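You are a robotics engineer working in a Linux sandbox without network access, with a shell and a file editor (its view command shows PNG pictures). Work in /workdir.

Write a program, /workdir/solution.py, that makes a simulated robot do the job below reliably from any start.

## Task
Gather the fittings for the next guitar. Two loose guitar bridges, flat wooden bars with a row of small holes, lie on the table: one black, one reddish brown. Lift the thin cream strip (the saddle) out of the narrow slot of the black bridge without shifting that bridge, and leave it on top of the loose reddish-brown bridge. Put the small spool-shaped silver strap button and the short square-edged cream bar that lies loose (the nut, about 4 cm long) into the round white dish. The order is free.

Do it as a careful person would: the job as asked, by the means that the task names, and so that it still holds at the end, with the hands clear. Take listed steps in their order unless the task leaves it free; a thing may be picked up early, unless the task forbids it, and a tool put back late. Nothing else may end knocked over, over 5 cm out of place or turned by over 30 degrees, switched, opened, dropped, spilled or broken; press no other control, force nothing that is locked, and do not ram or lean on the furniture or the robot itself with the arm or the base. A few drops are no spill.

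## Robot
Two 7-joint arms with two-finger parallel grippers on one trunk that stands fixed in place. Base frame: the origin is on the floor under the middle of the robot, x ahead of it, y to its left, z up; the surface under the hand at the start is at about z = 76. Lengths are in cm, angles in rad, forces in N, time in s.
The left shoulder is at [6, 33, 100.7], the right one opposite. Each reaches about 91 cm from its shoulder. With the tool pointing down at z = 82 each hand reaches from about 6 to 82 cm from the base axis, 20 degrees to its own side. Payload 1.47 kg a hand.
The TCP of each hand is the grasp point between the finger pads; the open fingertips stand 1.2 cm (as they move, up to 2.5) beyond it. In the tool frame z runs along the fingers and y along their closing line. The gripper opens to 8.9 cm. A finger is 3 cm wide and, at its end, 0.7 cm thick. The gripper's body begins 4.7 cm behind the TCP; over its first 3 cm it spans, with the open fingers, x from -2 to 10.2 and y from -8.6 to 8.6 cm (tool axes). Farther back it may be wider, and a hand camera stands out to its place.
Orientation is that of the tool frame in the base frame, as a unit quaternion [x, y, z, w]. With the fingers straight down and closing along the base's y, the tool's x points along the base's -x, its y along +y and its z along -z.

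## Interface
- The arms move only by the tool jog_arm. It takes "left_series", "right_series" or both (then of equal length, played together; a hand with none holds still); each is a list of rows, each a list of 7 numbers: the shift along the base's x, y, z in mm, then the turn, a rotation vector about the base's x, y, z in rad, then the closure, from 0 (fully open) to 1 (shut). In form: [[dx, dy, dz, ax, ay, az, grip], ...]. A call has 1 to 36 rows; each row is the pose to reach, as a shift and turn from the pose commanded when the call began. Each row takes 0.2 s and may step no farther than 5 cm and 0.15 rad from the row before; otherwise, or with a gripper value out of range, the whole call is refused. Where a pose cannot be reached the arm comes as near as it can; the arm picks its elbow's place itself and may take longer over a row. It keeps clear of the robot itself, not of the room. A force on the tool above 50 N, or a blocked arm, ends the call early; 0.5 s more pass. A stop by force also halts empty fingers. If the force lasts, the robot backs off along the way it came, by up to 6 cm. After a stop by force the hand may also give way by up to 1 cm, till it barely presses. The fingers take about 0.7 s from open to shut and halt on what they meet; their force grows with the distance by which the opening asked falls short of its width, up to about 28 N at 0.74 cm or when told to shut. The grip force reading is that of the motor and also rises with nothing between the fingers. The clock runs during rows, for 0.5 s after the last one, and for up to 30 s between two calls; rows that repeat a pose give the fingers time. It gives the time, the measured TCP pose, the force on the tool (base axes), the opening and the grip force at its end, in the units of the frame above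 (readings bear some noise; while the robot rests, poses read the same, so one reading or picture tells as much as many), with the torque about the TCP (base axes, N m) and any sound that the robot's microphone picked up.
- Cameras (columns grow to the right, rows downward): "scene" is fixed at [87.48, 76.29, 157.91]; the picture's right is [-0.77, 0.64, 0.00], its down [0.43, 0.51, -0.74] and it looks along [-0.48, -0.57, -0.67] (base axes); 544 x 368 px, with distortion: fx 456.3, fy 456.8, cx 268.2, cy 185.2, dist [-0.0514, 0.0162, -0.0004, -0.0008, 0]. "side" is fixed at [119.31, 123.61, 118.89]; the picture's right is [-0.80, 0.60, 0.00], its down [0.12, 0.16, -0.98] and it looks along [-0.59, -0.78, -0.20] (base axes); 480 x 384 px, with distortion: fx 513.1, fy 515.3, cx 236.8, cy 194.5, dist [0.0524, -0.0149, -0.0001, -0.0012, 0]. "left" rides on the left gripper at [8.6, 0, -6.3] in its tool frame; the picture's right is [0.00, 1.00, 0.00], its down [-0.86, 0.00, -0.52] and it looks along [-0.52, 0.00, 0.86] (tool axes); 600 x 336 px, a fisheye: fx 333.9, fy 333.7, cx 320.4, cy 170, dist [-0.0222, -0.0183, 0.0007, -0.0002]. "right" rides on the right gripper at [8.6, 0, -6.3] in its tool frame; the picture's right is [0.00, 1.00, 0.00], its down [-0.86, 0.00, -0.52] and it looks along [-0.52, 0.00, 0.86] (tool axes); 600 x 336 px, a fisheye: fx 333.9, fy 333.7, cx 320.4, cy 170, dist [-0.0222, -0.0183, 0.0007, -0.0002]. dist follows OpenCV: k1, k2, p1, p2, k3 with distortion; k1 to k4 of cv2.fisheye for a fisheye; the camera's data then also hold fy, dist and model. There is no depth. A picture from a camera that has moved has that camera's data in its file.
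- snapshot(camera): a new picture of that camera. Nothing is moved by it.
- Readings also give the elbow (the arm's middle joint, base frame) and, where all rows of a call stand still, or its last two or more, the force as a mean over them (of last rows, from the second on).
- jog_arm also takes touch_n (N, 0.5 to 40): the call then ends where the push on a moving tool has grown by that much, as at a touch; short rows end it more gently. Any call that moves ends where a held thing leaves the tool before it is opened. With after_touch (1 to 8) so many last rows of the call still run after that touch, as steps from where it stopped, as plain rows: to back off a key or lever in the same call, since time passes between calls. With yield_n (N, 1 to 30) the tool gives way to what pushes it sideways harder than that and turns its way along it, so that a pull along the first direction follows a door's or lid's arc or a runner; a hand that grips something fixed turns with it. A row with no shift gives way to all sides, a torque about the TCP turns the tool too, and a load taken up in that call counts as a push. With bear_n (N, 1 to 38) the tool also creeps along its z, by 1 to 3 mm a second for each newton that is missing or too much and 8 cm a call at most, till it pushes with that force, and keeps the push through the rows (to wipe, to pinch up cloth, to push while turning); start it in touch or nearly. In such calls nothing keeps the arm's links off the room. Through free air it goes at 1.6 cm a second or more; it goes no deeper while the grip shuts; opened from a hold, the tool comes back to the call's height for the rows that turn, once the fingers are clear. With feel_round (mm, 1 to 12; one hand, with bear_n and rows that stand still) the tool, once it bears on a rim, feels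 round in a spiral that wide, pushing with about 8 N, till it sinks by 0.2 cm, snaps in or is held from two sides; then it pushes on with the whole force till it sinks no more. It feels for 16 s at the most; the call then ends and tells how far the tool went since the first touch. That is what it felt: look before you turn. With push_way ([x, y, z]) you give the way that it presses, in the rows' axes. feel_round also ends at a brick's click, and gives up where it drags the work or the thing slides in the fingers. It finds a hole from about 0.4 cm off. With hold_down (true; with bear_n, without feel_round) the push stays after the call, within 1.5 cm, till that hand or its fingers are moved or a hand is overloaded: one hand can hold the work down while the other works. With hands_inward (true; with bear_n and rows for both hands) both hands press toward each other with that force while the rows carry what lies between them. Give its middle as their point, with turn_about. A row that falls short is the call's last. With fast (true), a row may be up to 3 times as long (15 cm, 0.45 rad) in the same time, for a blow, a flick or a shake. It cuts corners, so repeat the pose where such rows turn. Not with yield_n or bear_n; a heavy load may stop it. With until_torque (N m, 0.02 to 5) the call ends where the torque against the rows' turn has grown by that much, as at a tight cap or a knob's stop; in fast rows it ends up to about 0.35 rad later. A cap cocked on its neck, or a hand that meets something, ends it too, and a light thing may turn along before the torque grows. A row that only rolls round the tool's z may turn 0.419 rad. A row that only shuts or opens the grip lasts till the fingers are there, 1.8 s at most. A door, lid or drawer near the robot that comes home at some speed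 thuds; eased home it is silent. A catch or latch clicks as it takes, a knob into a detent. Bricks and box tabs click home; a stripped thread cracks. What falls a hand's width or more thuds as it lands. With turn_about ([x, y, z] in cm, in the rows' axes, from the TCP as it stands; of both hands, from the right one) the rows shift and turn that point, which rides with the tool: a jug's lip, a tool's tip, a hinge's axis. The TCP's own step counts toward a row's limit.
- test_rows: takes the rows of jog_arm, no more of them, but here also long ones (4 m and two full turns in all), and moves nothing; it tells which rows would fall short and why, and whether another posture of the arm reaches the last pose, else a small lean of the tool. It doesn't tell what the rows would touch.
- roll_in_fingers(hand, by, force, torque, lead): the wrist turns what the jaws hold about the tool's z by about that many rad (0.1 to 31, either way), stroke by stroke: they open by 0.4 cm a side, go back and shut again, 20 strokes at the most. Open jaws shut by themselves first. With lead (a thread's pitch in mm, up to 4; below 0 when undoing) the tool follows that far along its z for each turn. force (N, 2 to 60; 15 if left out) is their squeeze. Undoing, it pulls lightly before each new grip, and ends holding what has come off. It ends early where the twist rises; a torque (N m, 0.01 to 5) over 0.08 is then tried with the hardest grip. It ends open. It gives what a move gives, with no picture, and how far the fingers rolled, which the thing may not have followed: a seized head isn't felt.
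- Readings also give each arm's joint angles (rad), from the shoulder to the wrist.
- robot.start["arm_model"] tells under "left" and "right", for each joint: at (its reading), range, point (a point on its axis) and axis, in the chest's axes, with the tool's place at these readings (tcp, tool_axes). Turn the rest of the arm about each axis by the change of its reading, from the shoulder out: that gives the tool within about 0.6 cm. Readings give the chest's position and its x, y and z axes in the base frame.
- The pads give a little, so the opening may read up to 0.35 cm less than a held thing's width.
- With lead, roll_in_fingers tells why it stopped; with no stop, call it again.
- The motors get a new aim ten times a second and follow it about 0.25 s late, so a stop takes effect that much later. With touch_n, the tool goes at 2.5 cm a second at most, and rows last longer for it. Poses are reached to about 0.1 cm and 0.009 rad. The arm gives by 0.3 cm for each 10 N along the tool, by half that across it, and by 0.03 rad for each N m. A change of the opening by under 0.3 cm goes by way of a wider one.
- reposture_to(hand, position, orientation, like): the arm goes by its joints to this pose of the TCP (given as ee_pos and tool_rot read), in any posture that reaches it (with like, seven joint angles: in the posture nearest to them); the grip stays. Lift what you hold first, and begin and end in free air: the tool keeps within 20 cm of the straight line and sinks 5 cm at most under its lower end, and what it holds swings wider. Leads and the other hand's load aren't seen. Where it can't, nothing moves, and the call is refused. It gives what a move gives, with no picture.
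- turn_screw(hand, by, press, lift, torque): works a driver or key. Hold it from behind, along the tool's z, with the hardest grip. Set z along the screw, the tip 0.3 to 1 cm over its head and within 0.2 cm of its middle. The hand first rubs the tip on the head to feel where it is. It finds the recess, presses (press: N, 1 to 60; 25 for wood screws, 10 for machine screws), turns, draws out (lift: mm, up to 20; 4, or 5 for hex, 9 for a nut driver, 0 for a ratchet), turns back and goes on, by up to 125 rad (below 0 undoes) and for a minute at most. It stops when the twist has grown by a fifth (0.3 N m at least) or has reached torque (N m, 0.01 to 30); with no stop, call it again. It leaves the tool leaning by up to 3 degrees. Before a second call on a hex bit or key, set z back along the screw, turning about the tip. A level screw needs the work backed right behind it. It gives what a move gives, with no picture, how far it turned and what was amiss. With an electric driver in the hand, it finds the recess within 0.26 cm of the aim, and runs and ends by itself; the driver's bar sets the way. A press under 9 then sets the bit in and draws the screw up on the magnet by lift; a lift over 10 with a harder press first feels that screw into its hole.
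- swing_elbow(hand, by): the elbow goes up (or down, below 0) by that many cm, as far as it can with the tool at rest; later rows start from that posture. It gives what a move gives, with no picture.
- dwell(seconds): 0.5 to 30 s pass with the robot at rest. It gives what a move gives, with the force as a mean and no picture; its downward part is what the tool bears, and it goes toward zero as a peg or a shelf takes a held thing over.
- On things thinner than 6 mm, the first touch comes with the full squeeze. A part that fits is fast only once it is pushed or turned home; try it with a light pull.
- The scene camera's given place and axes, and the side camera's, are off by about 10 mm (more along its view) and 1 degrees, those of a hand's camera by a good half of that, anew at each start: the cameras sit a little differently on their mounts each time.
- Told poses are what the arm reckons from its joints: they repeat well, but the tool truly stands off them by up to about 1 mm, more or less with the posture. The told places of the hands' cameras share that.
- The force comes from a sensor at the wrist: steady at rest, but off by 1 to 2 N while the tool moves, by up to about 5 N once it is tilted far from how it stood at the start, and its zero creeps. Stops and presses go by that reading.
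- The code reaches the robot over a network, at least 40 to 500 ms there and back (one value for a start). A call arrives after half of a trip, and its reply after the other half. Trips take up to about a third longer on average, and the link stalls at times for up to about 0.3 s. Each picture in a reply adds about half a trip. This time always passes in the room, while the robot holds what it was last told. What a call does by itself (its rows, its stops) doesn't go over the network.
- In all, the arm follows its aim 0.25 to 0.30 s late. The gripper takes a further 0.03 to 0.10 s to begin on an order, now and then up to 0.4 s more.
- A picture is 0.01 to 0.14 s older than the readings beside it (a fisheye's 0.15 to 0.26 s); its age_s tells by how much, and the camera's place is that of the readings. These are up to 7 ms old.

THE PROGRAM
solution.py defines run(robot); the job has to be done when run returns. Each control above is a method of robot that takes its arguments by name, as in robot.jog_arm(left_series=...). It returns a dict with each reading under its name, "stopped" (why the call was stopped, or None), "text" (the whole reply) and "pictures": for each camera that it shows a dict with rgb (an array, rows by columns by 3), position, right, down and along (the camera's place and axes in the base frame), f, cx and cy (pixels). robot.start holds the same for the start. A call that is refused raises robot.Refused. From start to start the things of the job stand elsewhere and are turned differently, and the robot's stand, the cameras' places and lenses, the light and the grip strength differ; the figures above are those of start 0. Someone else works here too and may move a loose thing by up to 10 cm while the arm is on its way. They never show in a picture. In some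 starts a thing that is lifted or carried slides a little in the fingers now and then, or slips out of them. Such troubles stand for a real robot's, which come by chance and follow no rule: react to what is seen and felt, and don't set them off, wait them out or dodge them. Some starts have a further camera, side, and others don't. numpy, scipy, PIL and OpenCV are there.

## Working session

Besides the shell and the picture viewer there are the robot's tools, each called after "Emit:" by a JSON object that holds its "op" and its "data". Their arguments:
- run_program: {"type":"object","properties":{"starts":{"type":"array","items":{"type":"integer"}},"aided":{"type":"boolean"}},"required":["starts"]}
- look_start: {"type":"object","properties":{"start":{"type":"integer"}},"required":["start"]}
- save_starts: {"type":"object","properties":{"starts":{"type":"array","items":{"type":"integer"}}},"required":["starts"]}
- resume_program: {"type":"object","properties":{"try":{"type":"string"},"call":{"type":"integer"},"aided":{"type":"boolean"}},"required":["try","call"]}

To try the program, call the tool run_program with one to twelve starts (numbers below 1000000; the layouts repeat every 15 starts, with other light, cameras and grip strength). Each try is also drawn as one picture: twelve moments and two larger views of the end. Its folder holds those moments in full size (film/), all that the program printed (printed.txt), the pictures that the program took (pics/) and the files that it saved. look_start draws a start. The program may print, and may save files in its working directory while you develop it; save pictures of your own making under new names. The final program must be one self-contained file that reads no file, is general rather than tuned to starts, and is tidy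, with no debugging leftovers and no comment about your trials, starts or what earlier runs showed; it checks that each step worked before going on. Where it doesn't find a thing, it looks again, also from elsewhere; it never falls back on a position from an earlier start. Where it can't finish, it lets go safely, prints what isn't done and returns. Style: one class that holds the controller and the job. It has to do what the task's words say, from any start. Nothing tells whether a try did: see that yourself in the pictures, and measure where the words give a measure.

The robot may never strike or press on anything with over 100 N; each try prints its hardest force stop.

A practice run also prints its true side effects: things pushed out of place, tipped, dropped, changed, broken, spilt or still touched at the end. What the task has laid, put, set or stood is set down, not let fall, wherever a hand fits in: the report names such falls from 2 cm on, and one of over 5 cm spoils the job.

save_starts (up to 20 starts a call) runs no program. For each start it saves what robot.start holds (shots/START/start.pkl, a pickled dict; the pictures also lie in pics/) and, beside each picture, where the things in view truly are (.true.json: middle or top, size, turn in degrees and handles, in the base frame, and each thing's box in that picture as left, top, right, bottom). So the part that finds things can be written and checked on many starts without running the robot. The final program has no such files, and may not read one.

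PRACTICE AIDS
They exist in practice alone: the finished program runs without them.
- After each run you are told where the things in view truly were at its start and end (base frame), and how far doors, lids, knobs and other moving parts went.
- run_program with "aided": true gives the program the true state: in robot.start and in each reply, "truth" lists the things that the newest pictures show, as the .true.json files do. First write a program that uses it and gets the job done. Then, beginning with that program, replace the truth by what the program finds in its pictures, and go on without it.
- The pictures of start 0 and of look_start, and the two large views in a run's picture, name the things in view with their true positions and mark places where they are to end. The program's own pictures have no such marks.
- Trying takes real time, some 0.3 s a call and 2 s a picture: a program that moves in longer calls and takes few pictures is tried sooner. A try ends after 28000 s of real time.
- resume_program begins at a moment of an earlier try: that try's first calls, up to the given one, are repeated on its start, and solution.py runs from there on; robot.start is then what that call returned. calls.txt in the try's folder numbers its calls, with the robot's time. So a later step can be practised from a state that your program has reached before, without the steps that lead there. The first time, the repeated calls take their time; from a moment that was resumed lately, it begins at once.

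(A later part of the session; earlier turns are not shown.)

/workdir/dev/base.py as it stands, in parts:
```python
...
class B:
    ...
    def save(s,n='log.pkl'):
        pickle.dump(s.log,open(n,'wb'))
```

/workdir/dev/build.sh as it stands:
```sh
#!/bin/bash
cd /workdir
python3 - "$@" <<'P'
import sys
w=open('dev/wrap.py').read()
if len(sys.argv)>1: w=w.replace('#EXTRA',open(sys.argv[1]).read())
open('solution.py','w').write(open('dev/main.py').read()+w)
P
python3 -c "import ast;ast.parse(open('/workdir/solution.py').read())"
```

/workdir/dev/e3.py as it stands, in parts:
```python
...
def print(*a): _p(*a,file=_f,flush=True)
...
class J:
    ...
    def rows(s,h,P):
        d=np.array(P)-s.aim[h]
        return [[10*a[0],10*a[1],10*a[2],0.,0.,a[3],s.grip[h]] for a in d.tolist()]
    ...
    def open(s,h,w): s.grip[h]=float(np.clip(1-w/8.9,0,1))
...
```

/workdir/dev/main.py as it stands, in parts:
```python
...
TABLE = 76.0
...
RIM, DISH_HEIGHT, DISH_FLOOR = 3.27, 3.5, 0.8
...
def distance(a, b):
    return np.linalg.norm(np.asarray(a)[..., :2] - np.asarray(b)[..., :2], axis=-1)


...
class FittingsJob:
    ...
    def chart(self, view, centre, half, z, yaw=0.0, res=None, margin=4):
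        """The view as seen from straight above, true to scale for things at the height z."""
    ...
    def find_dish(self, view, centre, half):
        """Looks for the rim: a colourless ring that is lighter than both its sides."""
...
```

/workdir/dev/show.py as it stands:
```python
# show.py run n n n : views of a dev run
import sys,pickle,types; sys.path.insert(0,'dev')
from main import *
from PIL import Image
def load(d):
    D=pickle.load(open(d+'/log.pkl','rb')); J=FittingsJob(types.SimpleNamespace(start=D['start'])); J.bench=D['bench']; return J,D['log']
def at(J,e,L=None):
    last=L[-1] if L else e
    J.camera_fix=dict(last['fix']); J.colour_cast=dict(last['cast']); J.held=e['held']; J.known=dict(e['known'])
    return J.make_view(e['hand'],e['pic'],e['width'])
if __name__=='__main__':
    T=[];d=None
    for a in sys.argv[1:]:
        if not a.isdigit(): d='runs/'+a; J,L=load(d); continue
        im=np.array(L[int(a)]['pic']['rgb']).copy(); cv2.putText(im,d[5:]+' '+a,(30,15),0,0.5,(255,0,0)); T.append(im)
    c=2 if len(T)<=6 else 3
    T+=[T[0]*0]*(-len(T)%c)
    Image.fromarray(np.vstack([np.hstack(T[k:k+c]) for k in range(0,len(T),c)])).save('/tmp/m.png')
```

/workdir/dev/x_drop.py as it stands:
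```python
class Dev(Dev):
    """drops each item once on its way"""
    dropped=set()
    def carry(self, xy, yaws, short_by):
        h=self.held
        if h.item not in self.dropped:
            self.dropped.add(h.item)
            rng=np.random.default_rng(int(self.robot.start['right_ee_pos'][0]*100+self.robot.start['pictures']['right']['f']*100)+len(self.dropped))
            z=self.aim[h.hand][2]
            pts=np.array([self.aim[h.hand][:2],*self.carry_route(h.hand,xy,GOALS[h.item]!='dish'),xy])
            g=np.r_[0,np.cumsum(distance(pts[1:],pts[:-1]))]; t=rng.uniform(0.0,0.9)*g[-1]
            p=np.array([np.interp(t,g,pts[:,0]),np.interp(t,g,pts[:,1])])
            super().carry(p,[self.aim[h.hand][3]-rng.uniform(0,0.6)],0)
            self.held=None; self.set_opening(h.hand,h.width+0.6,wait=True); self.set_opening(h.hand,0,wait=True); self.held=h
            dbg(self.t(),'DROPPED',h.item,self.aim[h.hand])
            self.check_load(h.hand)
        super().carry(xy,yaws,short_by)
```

View /workdir/runs/012_start46/film.png

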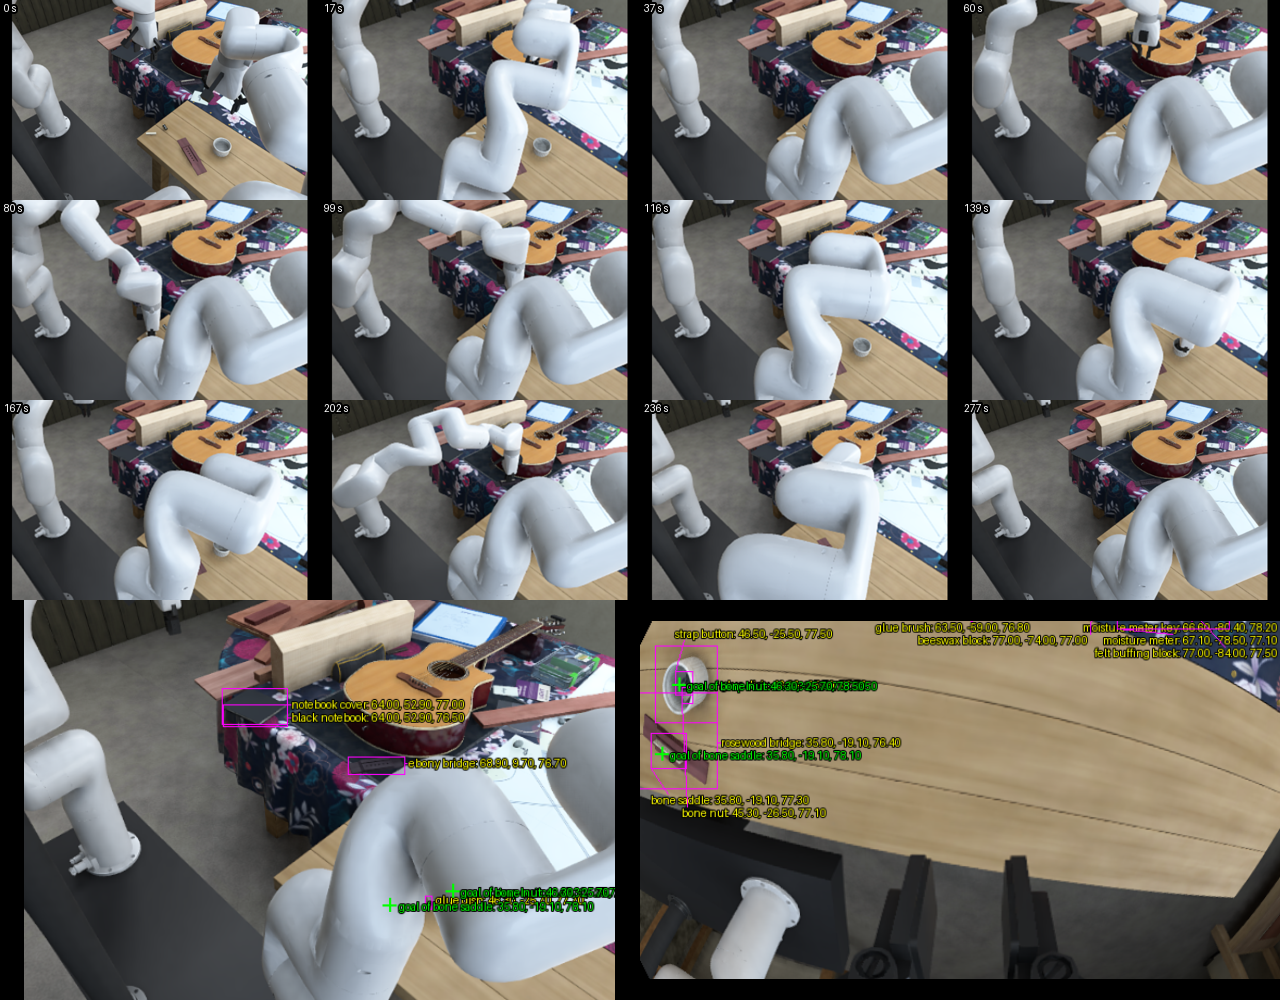

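```bash
cd /workdir && dev/build.sh dev/x_drop.py && echo ok
```

```text
ok
```

Emit:
{"op": "run_program", "data": {"starts": [32,33,37,40,41,42,44,45], "aided": true}}

```text
start 32: the program ran to its end; ended at 485 s after 280 calls; force stops 0; side effects: none; picture: runs/013_start32/film.png
truly, at the start (base frame, cm): bone saddle middle [69.2, 20.3, 77.1], turned -33.0 degrees; rosewood bridge middle [39.3, 8.5, 76.4], turned 166.0 degrees; strap button middle [40.9, -7.4, 76.7], turned 60.0 degrees; glue dish middle [33.5, -24.8, 77.7], turned -174.0 degrees; bone nut middle [48.0, -27.5, 76.3], turned -103.0 degrees; ebony bridge middle [68.9, 19.7, 76.7], turned -33.0 degrees; notebook cover middle [64.0, 62.9, 77.0], turned to -0.0 degrees (shut 0.0, open 170.0); black notebook middle [64.0, 62.9, 76.5], turned 8.0 degrees
truly, at the end (base frame, cm): bone saddle middle [39.7, 8.6, 77.0], turned -14.0 degrees; rosewood bridge middle [39.3, 8.5, 76.4], turned 166.0 degrees; strap button middle [33.1, -24.4, 77.5], turned 55.0 degrees; glue dish middle [33.5, -24.8, 77.7], turned -174.0 degrees; bone nut middle [34.2, -25.2, 77.1], turned -124.0 degrees; ebony bridge middle [68.9, 19.8, 76.7], turned -33.0 degrees; notebook cover middle [64.0, 62.9, 77.0], turned to -0.0 degrees (shut 0.0, open 170.0); black notebook middle [64.0, 62.9, 76.5], turned 8.0 degrees; moisture meter key middle [66.6, -70.4, 78.2], slid to -0.0 (shut 0.0, open 0.2); moisture meter middle [67.1, -68.5, 77.1], turned 75.0 degrees; glue brush middle [63.5, -49.0, 76.8], turned 92.0 degrees; beeswax block middle [77.0, -64.0, 77.0], turned 60.0 degrees; felt buffing block middle [77.0, -74.0, 77.5], turned 20.0 degrees
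truly, parts that move: notebook cover turns from 0 (shut) to 170 (open) degrees: -0 at the start, -0 to -0 on the way, -0 at the end; moisture meter key slides from 0 (shut) to 2 (open) mm: -0 at the start, -0 to -0 on the way, -0 at the end
nut: it slipped out of the fingers; trying again
button: it slipped out of the fingers; trying again
saddle: it slipped out of the fingers; trying again
saddle: it is no longer under the hand; trying again
saddle: the fingers did not close on it; trying again
saddle: the fingers did not close on it; trying again
saddle: stopped in row 1 (left hand): the held thing left the tool; the commanded pose is now the measured one; trying again
saddle: the fingers did not close on it; trying again
saddle: it slipped out of the fingers; trying again
All three fittings are in place.

start 33: the program ran to its end; ended at 267 s after 193 calls; force stops 0; side effects: none; picture: runs/013_start33/film.png
truly, at the start (base frame, cm): bone saddle middle [74.2, 15.3, 77.1], turned -33.0 degrees; rosewood bridge middle [50.6, 2.9, 76.4], turned 16.0 degrees; strap button middle [42.0, -29.0, 76.7], turned -100.0 degrees; glue dish middle [55.0, -27.3, 77.7], turned 33.0 degrees; bone nut middle [60.7, -18.8, 76.3], turned 59.0 degrees; ebony bridge middle [73.9, 14.7, 76.7], turned -33.0 degrees; notebook cover middle [69.0, 57.9, 77.0], turned to -0.0 degrees (shut 0.0, open 170.0); black notebook middle [69.0, 57.9, 76.5], turned 8.0 degrees
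truly, at the end (base frame, cm): bone saddle middle [50.5, 2.8, 77.3], turned 16.0 degrees; rosewood bridge middle [50.6, 2.9, 76.4], turned 16.0 degrees; strap button middle [55.0, -27.2, 77.5], turned -130.0 degrees; glue dish middle [55.2, -27.4, 77.7], turned 32.0 degrees; bone nut middle [56.0, -28.1, 77.1], turned 51.0 degrees; ebony bridge middle [73.9, 14.7, 76.7], turned -33.0 degrees; notebook cover middle [69.0, 57.9, 77.0], turned to -0.0 degrees (shut 0.0, open 170.0); glue brush middle [68.5, -54.0, 76.8], turned 92.0 degrees; black notebook middle [69.0, 57.9, 76.5], turned 8.0 degrees; moisture meter key middle [71.6, -75.4, 78.2], slid to -0.0 (shut 0.0, open 0.2); moisture meter middle [72.1, -73.5, 77.1], turned 75.0 degrees; beeswax block middle [82.0, -69.0, 77.0], turned 60.0 degrees
truly, parts that move: notebook cover turns from 0 (shut) to 170 (open) degrees: -0 at the start, -0 to -0 on the way, -0 at the end; moisture meter key slides from 0 (shut) to 2 (open) mm: -0 at the start, -0 to -0 on the way, -0 at the end
nut: it slipped out of the fingers; trying again
button: it slipped out of the fingers; trying again
saddle: it slipped out of the fingers; trying again
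All three fittings are in place.

start 37: the program ran to its end; ended at 264 s after 186 calls; force stops 0; side effects: none; picture: runs/013_start37/film.png
truly, at the start (base frame, cm): bone saddle middle [69.2, 15.3, 77.1], turned -33.0 degrees; rosewood bridge middle [47.4, 3.6, 76.4], turned -2.0 degrees; strap button middle [50.0, -6.5, 76.7], turned -28.0 degrees; glue dish middle [58.4, -34.0, 77.7], turned -20.0 degrees; bone nut middle [42.9, -7.7, 76.3], turned -142.0 degrees; ebony bridge middle [68.9, 14.7, 76.7], turned -33.0 degrees; notebook cover middle [64.0, 57.9, 77.0], turned to -0.0 degrees (shut 0.0, open 170.0); black notebook middle [64.0, 57.9, 76.5], turned 8.0 degrees; glue brush middle [63.5, -54.0, 76.8], turned 92.0 degrees
truly, at the end (base frame, cm): bone saddle middle [47.3, 3.5, 77.3], turned -1.0 degrees; rosewood bridge middle [47.4, 3.6, 76.4], turned -2.0 degrees; strap button middle [58.7, -33.6, 77.5], turned -7.0 degrees; glue dish middle [58.5, -33.8, 77.7], turned -20.0 degrees; bone nut middle [58.3, -35.0, 77.1], turned 174.0 degrees; ebony bridge middle [68.9, 14.7, 76.7], turned -33.0 degrees; notebook cover middle [64.0, 57.9, 77.0], turned to -0.0 degrees (shut 0.0, open 170.0); black notebook middle [64.0, 57.9, 76.5], turned 8.0 degrees; glue brush middle [63.5, -54.0, 76.8], turned 92.0 degrees; moisture meter key middle [66.6, -75.4, 78.2], slid to -0.0 (shut 0.0, open 0.2); moisture meter middle [67.1, -73.5, 77.1], turned 75.0 degrees; beeswax block middle [77.0, -69.0, 77.0], turned 60.0 degrees; felt buffing block middle [77.0, -79.0, 77.5], turned 20.0 degrees
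truly, parts that move: notebook cover turns from 0 (shut) to 170 (open) degrees: -0 at the start, -0 to -0 on the way, -0 at the end; moisture meter key slides from 0 (shut) to 2 (open) mm: -0 at the start, -0 to -0 on the way, -0 at the end
nut: it slipped out of the fingers; trying again
button: it slipped out of the fingers; trying again
saddle: it slipped out of the fingers; trying again
All three fittings are in place.

start 40: the program ran to its end; ended at 249 s after 157 calls; force stops 0; side effects: none; picture: runs/013_start40/film.png
truly, at the start (base frame, cm): bone saddle middle [69.2, 10.3, 77.1], turned -33.0 degrees; rosewood bridge middle [43.7, -2.9, 76.4], turned -17.0 degrees; strap button middle [40.9, -29.3, 76.7], turned -110.0 degrees; glue dish middle [50.2, -23.6, 77.7], turned -57.0 degrees; bone nut middle [41.6, -15.7, 76.3], turned -158.0 degrees; ebony bridge middle [68.9, 9.7, 76.7], turned -33.0 degrees
truly, at the end (base frame, cm): bone saddle middle [43.7, -2.7, 77.0], turned -17.0 degrees; rosewood bridge middle [43.7, -2.9, 76.4], turned -17.0 degrees; strap button middle [50.3, -22.3, 77.5], turned -65.0 degrees; glue dish middle [50.2, -23.6, 77.7], turned -57.0 degrees; bone nut middle [50.4, -24.2, 77.1], turned -168.0 degrees; ebony bridge middle [68.9, 9.7, 76.7], turned -33.0 degrees; glue brush middle [63.5, -59.0, 76.8], turned 92.0 degrees; notebook cover middle [64.0, 52.9, 77.0], turned to -0.0 degrees (shut 0.0, open 170.0); black notebook middle [64.0, 52.9, 76.5], turned 8.0 degrees; moisture meter key middle [66.6, -80.4, 78.2], slid to -0.0 (shut 0.0, open 0.2); moisture meter middle [67.1, -78.5, 77.1], turned 75.0 degrees; beeswax block middle [77.0, -74.0, 77.0], turned 60.0 degrees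; felt buffing block middle [77.0, -84.0, 77.5], turned 20.0 degrees
truly, parts that move: notebook cover turns from 0 (shut) to 170 (open) degrees: -0 at the start, -0 to -0 on the way, -0 at the end; moisture meter key slides from 0 (shut) to 2 (open) mm: -0 at the start, -0 to -0 on the way, -0 at the end
nut: it slipped out of the fingers; trying again
button: it slipped out of the fingers; trying again
saddle: it slipped out of the fingers; trying again
All three fittings are in place.

start 41: the program ran to its end; ended at 255 s after 187 calls; force stops 0; side effects: none; picture: runs/013_start41/film.png
truly, at the start (base frame, cm): bone saddle middle [69.2, 20.3, 77.1], turned -33.0 degrees; rosewood bridge middle [50.1, -5.7, 76.4], turned -62.0 degrees; strap button middle [30.2, -6.8, 76.7], turned -118.0 degrees; glue dish middle [43.7, -25.1, 77.7], turned 75.0 degrees; bone nut middle [48.4, -33.5, 76.3], turned -11.0 degrees; ebony bridge middle [68.9, 19.7, 76.7], turned -33.0 degrees; notebook cover middle [64.0, 62.9, 77.0], turned to -0.0 degrees (shut 0.0, open 170.0); black notebook middle [64.0, 62.9, 76.5], turned 8.0 degrees
truly, at the end (base frame, cm): bone saddle middle [50.2, -5.6, 77.3], turned -63.0 degrees; rosewood bridge middle [50.1, -5.7, 76.4], turned -62.0 degrees; strap button middle [44.5, -25.2, 77.5], turned 163.0 degrees; glue dish middle [44.2, -25.5, 77.7], turned 72.0 degrees; bone nut middle [43.9, -26.2, 77.1], turned -16.0 degrees; ebony bridge middle [68.9, 19.7, 76.7], turned -34.0 degrees; notebook cover middle [64.0, 62.9, 77.0], turned to -0.0 degrees (shut 0.0, open 170.0); black notebook middle [64.0, 62.9, 76.5], turned 8.0 degrees; moisture meter key middle [66.6, -70.4, 78.2], slid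 to -0.0 (shut 0.0, open 0.2); moisture meter middle [67.1, -68.5, 77.1], turned 75.0 degrees; glue brush middle [63.5, -49.0, 76.8], turned 92.0 degrees; beeswax block middle [77.0, -64.0, 77.0], turned 60.0 degrees; felt buffing block middle [77.0, -74.0, 77.5], turned 20.0 degrees
truly, parts that move: notebook cover turns from 0 (shut) to 170 (open) degrees: -0 at the start, -0 to -0 on the way, -0 at the end; moisture meter key slides from 0 (shut) to 2 (open) mm: -0 at the start, -0 to -0 on the way, -0 at the end
nut: it slipped out of the fingers; trying again
button: it slipped out of the fingers; trying again
saddle: it slipped out of the fingers; trying again
All three fittings are in place.

start 42: the program ran to its end; ended at 725 s after 383 calls; force stops 0; side effects: note was pushed out of place; picture: runs/013_start42/film.png
truly, at the start (base frame, cm): bone saddle middle [69.2, 10.3, 77.1], turned -33.0 degrees; rosewood bridge middle [31.6, -6.6, 76.4], turned -76.0 degrees; strap button middle [46.6, -11.0, 76.7], turned -128.0 degrees; glue dish middle [54.4, -28.5, 77.7], turned -68.0 degrees; bone nut middle [34.4, -37.7, 76.3], turned -53.0 degrees; ebony bridge middle [68.9, 9.7, 76.7], turned -33.0 degrees; notebook cover middle [64.0, 52.9, 77.0], turned to -0.0 degrees (shut 0.0, open 170.0); black notebook middle [64.0, 52.9, 76.5], turned 8.0 degrees
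truly, at the end (base frame, cm): bone saddle middle [31.7, -6.4, 77.0], turned -76.0 degrees; rosewood bridge middle [31.6, -6.6, 76.4], turned -76.0 degrees; strap button middle [54.9, -28.3, 77.5], turned 119.0 degrees; glue dish middle [54.6, -28.4, 77.7], turned -69.0 degrees; bone nut middle [53.6, -28.8, 77.1], turned -57.0 degrees; ebony bridge middle [68.8, 9.7, 76.7], turned -33.0 degrees; glue brush middle [63.5, -59.0, 76.8], turned 92.0 degrees; notebook cover middle [64.0, 52.9, 77.0], turned to -0.0 degrees (shut 0.0, open 170.0); black notebook middle [64.0, 52.9, 76.5], turned 8.0 degrees; moisture meter key middle [66.6, -80.4, 78.2], slid to -0.0 (shut 0.0, open 0.2); moisture meter middle [67.1, -78.5, 77.1], turned 75.0 degrees; beeswax block middle [77.0, -74.0, 77.0], turned 60.0 degrees; felt buffing block middle [77.0, -84.0, 77.5], turned 20.0 degrees
truly, parts that move: notebook cover turns from 0 (shut) to 170 (open) degrees: -0 at the start, -0 to -0 on the way, -0 at the end; moisture meter key slides from 0 (shut) to 2 (open) mm: -0 at the start, -0 to -0 on the way, -0 at the end
nut: it slipped out of the fingers; trying again
button: it slipped out of the fingers; trying again
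saddle: it slipped out of the fingers; trying again
saddle: the fingers did not close on it; trying again
saddle: the fingers did not close on it; trying again
saddle: the fingers did not close on it; trying again
saddle: the left hand fell short of its pose; trying again
saddle: the left hand fell short of its pose; trying again
saddle: stopped in row 3 (left hand): the held thing left the tool; the commanded pose is now the measured one; trying again
saddle: the left hand fell short of its pose; trying again
saddle: stopped in row 5 (left hand): the held thing left the tool; the commanded pose is now the measured one; trying again
All three fittings are in place.

start 44: the program ran to its end; ended at 273 s after 187 calls; force stops 0; side effects: none; picture: runs/013_start44/film.png
truly, at the start (base frame, cm): bone saddle middle [69.2, 15.3, 77.1], turned -33.0 degrees; rosewood bridge middle [53.3, -20.2, 76.4], turned -146.0 degrees; strap button middle [45.5, -0.6, 76.7], turned -109.0 degrees; glue dish middle [30.5, -24.9, 77.7], turned 55.0 degrees; bone nut middle [40.3, -30.1, 76.3], turned -110.0 degrees; ebony bridge middle [68.9, 14.7, 76.7], turned -33.0 degrees; paper note middle [64.8, 3.3, 76.2], its own corners [[62.8, -2.1, 76.0], [69.9, 0.8, 76.1], [66.7, 8.6, 76.3], [59.6, 5.8, 76.0]], 100% lying open; pebble middle [70.1, 4.7, 76.9], turned 50.0 degrees; bridge pin middle [74.0, 4.7, 76.6], turned 25.0 degrees; pebble middle [76.8, 6.9, 76.9], turned 0.0 degrees; bridge pin middle [79.8, 6.2, 76.6], turned 12.0 degrees; paper note middle [79.0, -7.0, 76.1], its own corners [[76.9, -13.2, 76.0], [85.3, -8.7, 76.1], [81.1, -0.8, 76.0], [72.7, -5.2, 76.1]], 100% lying open; glue brush middle [63.5, -54.0, 76.8], turned 92.0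 degrees; paper note middle [88.4, -6.7, 76.1], its own corners [[90.0, -11.9, 76.0], [93.5, -5.2, 76.0], [86.8, -1.6, 76.0], [83.3, -8.3, 76.0]], 100% lying open; pebble middle [89.8, -4.4, 76.8], turned 10.0 degrees
truly, at the end (base frame, cm): bone saddle middle [53.1, -19.8, 77.0], turned 33.0 degrees; rosewood bridge middle [53.3, -20.2, 76.4], turned -146.0 degrees; strap button middle [30.4, -24.8, 77.5], turned -109.0 degrees; glue dish middle [30.6, -25.0, 77.7], turned 56.0 degrees; bone nut middle [31.4, -25.4, 77.1], turned -109.0 degrees; ebony bridge middle [68.9, 14.7, 76.7], turned -33.0 degrees; notebook cover middle [64.0, 57.9, 77.0], turned to -0.0 degrees (shut 0.0, open 170.0); glue brush middle [63.5, -54.0, 76.8], turned 92.0 degrees; black notebook middle [64.0, 57.9, 76.5], turned 8.0 degrees; moisture meter key middle [66.6, -75.4, 78.2], slid to -0.0 (shut 0.0, open 0.2); moisture meter middle [67.1, -73.5, 77.1], turned 75.0 degrees; beeswax block middle [77.0, -69.0, 77.0], turned 60.0 degrees; felt buffing block middle [77.0, -79.0, 77.5], turned 20.0 degrees
truly, parts that move: notebook cover turns from 0 (shut) to 170 (open) degrees: -0 at the start, -0 to -0 on the way, -0 at the end; moisture meter key slides from 0 (shut) to 2 (open) mm: -0 at the start, -0 to -0 on the way, -0 at the end
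nut: it slipped out of the fingers; trying again
button: it slipped out of the fingers; trying again
saddle: it slipped out of the fingers; trying again
All three fittings are in place.

start 45: the program ran to its end; ended at 905 s after 443 calls; force stops 0; side effects: none; picture: runs/013_start45/film.png
truly, at the start (base frame, cm): bone saddle middle [74.2, 20.3, 77.1], turned -33.0 degrees; rosewood bridge middle [52.4, -10.7, 76.4], turned 109.0 degrees; strap button middle [35.8, 1.4, 76.7], turned 110.0 degrees; glue dish middle [63.2, -6.0, 77.7], turned 69.0 degrees; bone nut middle [43.5, -24.6, 76.3], turned -98.0 degrees; ebony bridge middle [73.9, 19.7, 76.7], turned -33.0 degrees; notebook cover middle [69.0, 62.9, 77.0], turned to -0.0 degrees (shut 0.0, open 170.0); black notebook middle [69.0, 62.9, 76.5], turned 8.0 degrees
truly, at the end (base frame, cm): bone saddle middle [52.3, -10.2, 77.3], turned 108.0 degrees; rosewood bridge middle [52.4, -10.7, 76.4], turned 109.0 degrees; strap button middle [63.4, -5.8, 78.0], turned 92.0 degrees; glue dish middle [63.2, -5.8, 77.7], turned 68.0 degrees; bone nut middle [63.2, -6.9, 77.2], turned -179.0 degrees; ebony bridge middle [73.8, 19.7, 76.7], turned -33.0 degrees; notebook cover middle [69.0, 62.9, 77.0], turned to -0.0 degrees (shut 0.0, open 170.0); black notebook middle [69.0, 62.9, 76.5], turned 8.0 degrees; moisture meter key middle [71.6, -70.4, 78.2], slid to -0.0 (shut 0.0, open 0.2); moisture meter middle [72.1, -68.5, 77.1], turned 75.0 degrees; glue brush middle [68.5, -49.0, 76.8], turned 92.0 degrees; beeswax block middle [82.0, -64.0, 77.0], turned 60.0 degrees; felt buffing block middle [82.0, -74.0, 77.5], turned 20.0 degrees
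truly, parts that move: notebook cover turns from 0 (shut) to 170 (open) degrees: -0 at the start, -0 to -0 on the way, -0 at the end; moisture meter key slides from 0 (shut) to 2 (open) mm: -0 at the start, -0 to -0 on the way, -0 at the end
nut: it slipped out of the fingers; trying again
button: it slipped out of the fingers; trying again
saddle: it slipped out of the fingers; trying again
nut: the nut was not found
Not done: the nut is not in the dish
```

```bash
cd /workdir && awk '/DROPPED saddle/{p=1} p' runs/013_start42/dev.txt | grep -v "find rosewood\|bars upright $\|bars flat $\|ARRIVED\|look_closely" | cut -c1-230 | head -70; echo; grep -n "ARRIVED\|DROPPED\|touch" runs/013_start45/dev.txt | head -30; grep -B3 "ARRIVED nut False" runs/013_start45/dev.txt | grep look
```

```text
 201.5 DROPPED saddle [63.62 -1.69 83.44 -0.73]
 213.0    TRUTH bone saddle [69.2, 10.3, 81.0] -33.0 -> [62.8, -2.3, 76.3] -46.0 94
 213.0 REPOSTURE left [63.62 -1.69 90.5  -4.02]
         find saddle 30 flat 0.69 [62.85 -2.11] err(-0.10,+0.17,0.2)
         find saddle 31 flat 0.43 [72.82 -5.44] err(+9.22,+5.03,-32.1) | upright 0.36 [ 65.26 -15.65] err(+11.31,-7.50,16.2)
         find saddle 32 flat 0.68 [62.68 -2.04] err(-0.27,+0.10,0.7)
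 251.9 look 33 line_up left [62.68 -2.04 81.31 -0.79] q [ 0.04  1.06  0.9  -3.  ] w 2.32
         bars flat flat 0.57 [62.87 -2.25] err(+0.02,+0.09,0.2) | flat 0.19 [63.06  1.93] err(-2.87,+3.13,65.7)
 257.1 touch pick [62.67 -2.05 78.77 -0.8 ] off 0.26
         closed 0.0
 260.3 PICKFAIL saddle RuntimeError('the fingers did not close on it') 2.28
         bars upright upright 0.15 [26.57 -4.95] err(-21.27,-29.31,-38.1) | upright 0.16 [35.33  0.18] err(-19.57,-19.31,48.2)
 271.6 REPOSTURE left [64.79 -4.17 86.8   5.49]
         find saddle 35 flat 0.56 [62.93 -2.63] err(+0.33,+0.03,0.4) | upright 0.44 [72.28 -5.4 ] err(+8.46,+5.41,-24.7)
 283.1 look 36 line_up left [64.23 -4.16 81.31 -0.87] q [ 0.93  1.09 -0.72  2.57] w 2.32
         bars flat flat 0.61 [62.76 -2.52] err(+0.13,-0.03,-0.0) | flat 0.22 [60.8   1.38] err(-4.12,+0.98,-5.4)
 288.2 touch pick [64.18 -4.2  78.77 -0.87] off 0.26
         closed 0.0
 291.8 PICKFAIL saddle RuntimeError('the fingers did not close on it') 2.28
 296.2    TRUTH bone saddle [62.7, -2.4, 76.3] -50.0 -> [61.8, -3.1, 76.2] -60.0 94
         find saddle 38 flat 0.75 [61.92 -3.24] err(+0.18,+0.04,-2.0)
 305.3 look 39 line_up left [60.52 -0.59 81.31 -1.08] q [ 1.05  0.89 -0.73  2.28] w 2.32
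         bars flat flat 0.72 [61.63 -2.73] err(-0.40,+0.04,-2.6)
 310.6 touch pick [60.5  -0.6  78.61 -1.09] off 0.1
         closed 0.0
 314.1 PICKFAIL saddle RuntimeError('the fingers did not close on it') 2.28
 318.3    TRUTH bone saddle [61.8, -3.1, 76.2] -60.0 -> [63.0, -2.7, 76.1] -63.0 90
         find saddle 41 
         find saddle 42 flat 0.66 [62.84 -2.72] err(-0.05,-0.15,0.3)
 340.8 look 43 line_up left [62.84 -2.72 80.28 -5.81] q [ 0.57  0.89 -0.01 -2.11] w 8.2
         bars flat flat 0.65 [62.69 -2.82] err(-0.03,-0.33,0.2)
 346.2 touch pick [62.84 -2.72 77.56 -5.81] off 0.08
 349.4 JOGFAIL RuntimeError('the left hand fell short of its pose') ['deliver', 'pick', 'pick', 'set_opening', 'set_opening'] [62.84 -2.72 77.9  -5.81] [63.1  -2.66 78.87 -5.8 ] [0.56, 0.895, -0.005, 1.234, 0.007, 0.995, -2.11]
 349.4 PICKFAIL saddle RuntimeError('the left hand fell short of its pose') 3.04
 358.9    TRUTH bone saddle [63.0, -2.7, 76.1] -63.0 -> [32.9, -7.0, 88.2] 13.0 90
         bars upright upright 0.28 [26.89 -1.19] err(-4.54,+7.01,15.3)
         bars flat flat 0.16 [ 26.12 -14.36] err(-8.26,-5.64,85.5)
 369.9    TRUTH bone saddle [32.9, -7.0, 88.2] 13.0 -> [63.3, -6.4, 84.4] -154.0 90
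         find saddle 45 
 382.1    TRUTH bone saddle [63.3, -6.4, 84.4] -154.0 -> [33.0, -7.6, 88.1] 13.0 90
         bars upright upright 0.25 [28.61  0.07] err(-2.55,+8.46,-1.3)
         bars flat flat 0.15 [ 26.19 -13.83] err(-8.04,-4.54,80.6)
 393.4    TRUTH bone saddle [33.0, -7.6, 88.1] 13.0 -> [63.4, -6.3, 84.4] -154.0 90
         find saddle 47 
 408.3    TRUTH bone saddle [63.4, -6.3, 84.4] -154.0 -> [66.4, -2.0, 84.4] -64.0 90
         find saddle 48 
 424.4    TRUTH bone saddle [66.4, -2.0, 84.4] -64.0 -> [61.7, 16.8, 97.5] -126.0 90
 424.4 look 49 survey left [ 62.    18.   100.    -6.88] q [ 0.76  0.42 -0.64  2.63] w 2.6
 427.8    TRUTH bone saddle [61.7, 16.8, 97.5] -126.0 -> [62.8, 15.5, 96.6] 177.0 90
 427.8 look 50 survey left [64.   16.   99.   -7.88] q [ 0.61  0.5  -0.45  1.7 ] w 2.6
 432.0    TRUTH bone saddle [62.8, 15.5, 96.6] 177.0 -> [57.0, 6.8, 98.6] 114.0 90
 432.0 look 51 survey left [ 58.     6.   101.    -8.98] q [ 0.66  0.4  -0.23  0.87] w 2.6
 437.0    TRUTH bone saddle [57.0, 6.8, 98.6] 114.0 -> [46.7, -2.3, 95.5] 171.0 90
 437.0 look 52 survey left [48.   -2.   98.   -7.98] q [ 0.98  0.26 -0.33  2.07] w 2.56
         find saddle 49 
         find saddle 50 flat 0.37 [72.65 -1.98] err(-10.75,+16.94,0.3)
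         find saddle 51 upright 0.46 [ 50.85 -33.66] err(-34.46,+22.07,-16.2)
         find saddle 52 
 447.8 JOGFAIL RuntimeError('stopped in row 5 (left hand): the held thing left the tool; the commanded pose is now the measured one') ['locate', 'take_hand', 'park', 'fly', 'travel'] [ 48.    63.   104.    -6.73] [ 47.93  -1.66 10
 456.9    TRUTH bone saddle [46.7, -2.3, 95.5] 171.0 -> [33.2, -7.5, 88.1] 13.0 90
         bars upright upright 0.24 [27.69 -0.07] err(-3.70,+8.48,-2.1)
 467.8    TRUTH bone saddle [33.2, -7.5, 88.1] 13.0 -> [63.2, -6.4, 84.5] -154.0 90
         find saddle 54 
 482.4    TRUTH bone saddle [63.2, -6.4, 84.5] -154.0 -> [66.6, -2.3, 84.3] -64.0 90
         find saddle 55 
 498.4    TRUTH bone saddle [66.6, -2.3, 84.3] -64.0 -> [61.5, 16.5, 97.5] -126.0 90
 498.4 look 56 survey left [ 62.    18.   100.    -6.88] q [ 0.82  0.44 -0.72  2.62] w 2.56
 501.9    TRUTH bone saddle [61.5, 16.5, 97.5] -126.0 -> [62.4, 15.5, 96.5] 177.0 90
 501.9 look 57 survey left [64.   16.   99.   -7.88] q [ 0.66  0.51 -0.52  1.68] w 2.6
 506.1    TRUTH bone saddle [62.4, 15.5, 96.5] 177.0 -> [56.8, 7.2, 98.6] 114.0 90

27:  45.2 touch pick [ 43.52 -24.66  78.59  -1.71] off 0.08
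31:  55.1 DROPPED nut [ 51.26 -17.45  82.98  -2.12]
35:  57.8 ARRIVED nut False
42:  73.1 touch pick [ 49.46 -17.33  78.59  -3.21] off 0.07
46:  86.3 touch set_down [ 43.73 -18.91  78.67  -3.22] off 0.1
50:  92.4 ARRIVED nut False
55: 104.0 touch pick [ 44.77 -18.96  78.58  -3.21] off 0.06
63: 120.6 touch set_down [63.16 -6.55 79.52 -3.11] off 0.15
67: 125.6 ARRIVED nut True
72: 140.7 touch pick [35.61  1.68 78.56 -4.4 ] off 0.07
76: 151.3 DROPPED button [51.03 -4.76 83.   -4.79]
80: 154.4 ARRIVED button False
87: 171.5 touch pick [46.13 -4.81 78.53 -3.18] off 0.06
95: 187.7 touch set_down [63.13 -5.78 80.32 -3.1 ] off 0.93
100: 192.2 ARRIVED button True
114: 236.8 touch pick [74.22 20.3  79.66 -0.58] off 0.04
122: 247.2 DROPPED saddle [69.28  9.73 83.44 -0.92]
128: 258.2 ARRIVED saddle False
135: 283.7 touch pick [69.   10.22 78.88 -0.91] off 0.36
143: 307.7 touch set_down [ 52.52 -10.67  79.51  -4.39] off 0.12
149: 312.8 ARRIVED saddle True
152: 327.4 ARRIVED nut False
291: 897.4 ARRIVED button True
  57.8 look 6 look_closely right [61.89 -8.65 89.5  -2.01] q [ 0.35  0.54  0.08 -0.69] w 2.48
  92.4 look 10 look_closely right [60.18 -6.16 89.5  -3.13] q [0.38 0.52 0.11 0.49] w 2.48
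 327.4 look 39 look_closely right [60.12 -5.86 89.5  -3.12] q [0.36 0.53 0.14 0.49] w 2.48
```

```bash
cd /workdir && awk '/DROPPED saddle/{p=1} p' runs/013_start32/dev.txt | grep -v "find rosewood\|bars upright $\|bars flat $\|ARRIVED\|look_closely" | cut -c1-230 | head -70
```

```text
 183.7 DROPPED saddle [61.26  7.96 83.44 -0.71]
 192.4    TRUTH bone saddle [69.2, 20.3, 80.9] -33.0 -> [60.9, 7.6, 76.2] -45.0 92
         bars upright upright 0.32 [38.61 11.49] err(-18.51,-13.01,47.2) | upright 0.34 [32.8  11.92] err(-22.93,-16.81,34.4)
         find saddle 30 flat 0.73 [61.3   7.52] err(+0.33,+0.23,-0.3)
         find saddle 31 flat 0.41 [73.02  4.42] err(+10.82,+6.32,-35.4) | upright 0.40 [65.89  5.02] err(+5.35,+1.70,67.4)
         find saddle 32 flat 0.76 [60.77  7.49] err(-0.02,-0.17,0.4) | upright 0.38 [74.8  10.43] err(+7.83,+11.83,71.5)
 233.2 look 33 line_up left [60.77  7.49 81.31 -0.78] q [ 0.71  0.65 -0.34  2.64] w 2.28
         bars flat flat 0.23 [62.58 13.61] err(-3.06,+5.44,72.5) | flat 0.20 [62.51  4.24] err(+3.52,-1.24,-24.8)
 233.2 PICKFAIL saddle RuntimeError('it is no longer under the hand') 2.28
         bars upright upright 0.29 [32.94 12.02] err(-22.90,-16.65,34.0) | upright 0.21 [38.24 11.54] err(-18.81,-13.24,48.5)
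         find saddle 35 
         find saddle 36 flat 0.76 [60.83  7.48] err(+0.04,-0.13,0.4)
 278.7 look 37 line_up left [60.83  7.48 81.31 -0.78] q [ 0.71  0.66 -0.35  2.63] w 2.32
         bars flat flat 0.24 [62.7  13.75] err(-3.08,+5.62,71.8) | flat 0.24 [61.02  7.92] err(-0.14,+0.31,-21.5)
 283.9 touch pick [60.83  7.48 78.62 -0.78] off 0.11
         closed 0.0
 286.9 PICKFAIL saddle RuntimeError('the fingers did not close on it') 2.28
 295.5    TRUTH bone saddle [60.9, 7.6, 76.2] -45.0 -> [61.9, 8.5, 76.2] -54.0 88
         bars upright upright 0.30 [32.39 11.88] err(-20.08,-21.88,46.0) | upright 0.32 [38.48 11.53] err(-16.22,-17.17,56.4)
         find saddle 39 flat 0.44 [75.1   7.31] err(+8.72,+9.98,49.9) | flat 0.40 [72.98  4.48] err(+9.77,+6.60,-28.0)
         find saddle 40 flat 0.70 [61.76  8.32] err(+0.06,-0.22,0.5)
 334.3 look 41 line_up left [59.98 10.73 81.31 -0.93] q [ 0.62  0.58 -0.27  2.48] w 2.32
         bars flat flat 0.17 [67.43 10.25] err(+1.83,+5.50,-18.6) | flat 0.17 [61.96 10.23] err(-1.37,+1.06,-0.2)
 339.3 touch pick [59.98 10.73 78.61 -0.93] off 0.1
         closed 0.0
 342.3 PICKFAIL saddle RuntimeError('the fingers did not close on it') 2.28
 350.1    TRUTH bone saddle [61.9, 8.5, 76.2] -54.0 -> [62.1, 9.1, 76.3] -123.0 94
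         bars upright upright 0.24 [39.34 11.49] err(+10.40,-20.39,-53.1) | upright 0.28 [33.33 11.84] err(+13.37,-25.62,-65.2)
         find saddle 43 upright 0.36 [63.53 12.43] err(-3.57,-0.61,-33.7) | flat 0.36 [62.2   9.51] err(-0.40,-0.14,-0.8)
         find saddle 44 flat 0.76 [62.3  9.3] err(-0.28,+0.06,-0.8)
         find saddle 45 flat 0.76 [62.38  9.31] err(-0.33,+0.12,0.1)
 378.6 look 46 line_up left [62.38  9.31 81.31 -5.29] q [ 0.09  0.69  0.39 -1.57] w 2.32
         bars flat flat 0.73 [62.24  9.05] err(-0.04,+0.15,-0.2) | flat 0.19 [66.23 12.62] err(-5.20,+1.55,-31.3)
 384.8 touch pick [62.4   9.29 78.83 -5.29] off 0.32
 387.0 JOGFAIL RuntimeError('stopped in row 1 (left hand): the held thing left the tool; the commanded pose is now the measured one') ['deliver', 'pick', 'pick', 'set_opening', 'set_opening'] [62.4   9.29 78.86 -5.29] [62.49  9.24
 387.0 PICKFAIL saddle RuntimeError('stopped in row 1 (left hand): the held thing left the tool; the commanded pose is now the measured one') 0.0
 394.7    TRUTH bone saddle [62.1, 9.1, 76.3] -123.0 -> [64.9, 7.7, 76.4] -112.0 90
         bars upright upright 0.33 [32.16 12.11] err(+8.17,-32.01,-77.9) | upright 0.28 [38.7  11.58] err(+6.21,-25.74,-65.5)
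         find saddle 48 flat 0.71 [64.89  7.43] err(+0.25,+0.10,-0.2)
         find saddle 49 flat 0.70 [64.89  7.59] err(+0.10,+0.03,0.9)
 408.1 look 50 line_up left [64.89  7.59 81.31 -5.08] q [ 0.17  0.78  0.34 -1.39] w 2.24
         bars flat flat 0.70 [64.94  7.53] err(+0.14,+0.10,0.7) | flat 0.20 [65.61  9.59] err(-2.02,-0.05,3.9)
 413.9 touch pick [64.95  7.57 78.85 -5.08] off 0.34
         closed 0.0
 416.9 PICKFAIL saddle RuntimeError('the fingers did not close on it') 2.28
 423.9    TRUTH bone saddle [64.9, 7.7, 76.4] -112.0 -> [67.4, 6.6, 76.3] -107.0 89
         bars upright upright 0.33 [32.69 12.02] err(+4.96,-34.78,-82.1) | upright 0.26 [34.05 11.7 ] err(+4.87,-33.39,-79.0)
         find saddle 52 flat 0.64 [67.35  6.52] err(+0.09,-0.03,0.3)
         find saddle 53 flat 0.63 [67.56  6.45] err(+0.09,+0.20,1.1)
 437.1 look 54 line_up left [67.56  6.45 81.31 -4.99] q [ 0.22  0.89  0.29 -1.32] w 2.28
         bars flat flat 0.75 [67.36  6.37] err(+0.24,+0.03,1.0) | flat 0.17 [69.77  7.1 ] err(-1.17,+2.12,-80.8)
 441.7 touch pick [67.4   6.5  78.76 -4.99] off 0.25
         closed 0.92
 450.9 HELD saddle 0.92
 456.3    TRUTH bone saddle [67.4, 6.6, 76.3] -107.0 -> [42.7, 7.6, 80.4] -14.0 91
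 456.3 look 55 place left [42.63  7.71 82.92 -3.38] q [0.45 0.14 0.16 0.39] w 0.88
 457.8 look 56 place left [42.47  7.73 82.92 -3.38] q [0.45 0.13 0.16 0.39] w 0.88
 463.9 JOGFAIL RuntimeError('it slipped out of the fingers') ['deliver', 'place', 'set_down', 'feel_down', 'feel_down'] (np.float64(39.514359975491125), np.float64(8.439270676196436), np.float64(78.6231651443305), np.float64(-3.37
 465.8    TRUTH bone saddle [42.5, 7.7, 80.4] -14.0 -> [39.7, 8.6, 77.0] -14.0 90
         bars upright upright 0.37 [40.2   8.78] err(+0.45,+0.29,0.1) | upright 0.29 [33.18 11.91] err(-7.12,+1.64,6.0)
         bars flat flat 0.97 [39.86  8.56] err(+0.16,+0.00,0.2)
         find dish 58 dish 0.97 [ 33.5 -24.8] err(-0.00,+0.00)
         find dish 59 dish 0.97 [ 33.45 -24.8 ] err(+0.05,-0.01)
 484.7 END 45.933892185
```

```bash
cd /workdir && cat > dev/t18.py <<'P'
from show import *
import glob
T=[];rows=[]
for d in sorted(glob.glob('runs/01[0-3]_*'))+sorted(glob.glob('runs/00[7-8]_*')):
    try: J,L=load(d)
    except Exception as e: continue
    lines=open(d+'/dev.txt').read().splitlines(); n=None
    for l in lines:
        if ' look ' in l: n=int(l.split()[2])
        if 'ARRIVED nut' in l or 'ARRIVED button' in l:
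            e=L[n]; v=at(J,e); tr=e['truth']; 
            F=J.find_dish(v,tr['glue dish']['centre'][:2],3); dish=max(F,key=lambda f:f.score)
            plan = J.chart(v, dish.xy, RIM, TABLE + DISH_FLOOR + 0.7, res=0.05)
            radius = np.where(plan.seen, distance(plan.xy, dish.xy), np.inf)
            tone = np.nan_to_num(plan.tone)
            warmth = cv2.GaussianBlur(tone[..., 1:].sum(2), (0, 0), 1.5)
            cream = ndimage.binary_opening((radius < 2.6) & (warmth > np.percentile(warmth[radius < 2.4], 40) + 0.06), iterations=4)
            inn=[distance(tr[k]['centre'],dish.xy)<3 if k in tr else False for k in ('bone nut','strap button')]
            area=cream.sum()*.0025
            rows.append((inn[0],inn[1],round(area,2),d[5:],n))
            if (inn[0] and area<2.6) or (not inn[0] and area>0.5):
                im=plan.rgb.astype(np.uint8); m=im.copy(); m[cream]=(255,0,0); T.append(cv2.resize(np.hstack([im,m]),None,fx=2,fy=2))
for k in ((0,0),(0,1),(1,0),(1,1)):
    a=sorted(r[2] for r in rows if (r[0],r[1])==k); print(k,len(a),a[:6],a[-6:])
print([r for r in rows if r[0] and r[2]<2.6])
T=T[:12]; T+=[T[0]*0]*(-len(T)%2)
Image.fromarray(np.vstack([np.hstack(T[k:k+2]) for k in range(0,len(T),2)])).save('/tmp/m.png')
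P
python3 dev/t18.py
```

```text
(0, 0) 38 [np.float64(0.0), np.float64(0.0), np.float64(0.0), np.float64(0.0), np.float64(0.0), np.float64(0.0)] [np.float64(0.0), np.float64(0.0), np.float64(0.0), np.float64(0.0), np.float64(0.0), np.float64(0.0)]
(0, 1) 0 [] []
(1, 0) 60 [np.float64(2.68), np.float64(3.18), np.float64(3.64), np.float64(3.65), np.float64(3.69), np.float64(3.7)] [np.float64(4.25), np.float64(4.26), np.float64(4.3), np.float64(4.32), np.float64(4.46), np.float64(4.49)]
(1, 1) 117 [np.float64(1.64), np.float64(1.66), np.float64(2.28), np.float64(2.48), np.float64(2.52), np.float64(2.54)] [np.float64(4.45), np.float64(4.55), np.float64(4.56), np.float64(4.63), np.float64(4.82), np.float64(4.87)]
[(np.True_, np.True_, np.float64(2.48), '011_start38', 24), (np.True_, np.True_, np.float64(2.52), '011_start38', 69), (np.True_, np.True_, np.float64(2.54), '011_start38', 70), (np.True_, np.True_, np.float64(1.64), '013_start45', 24), (np.True_, np.True_, np.float64(1.66), '013_start45', 39), (np.True_, np.True_, np.float64(2.28), '013_start45', 107)]
```

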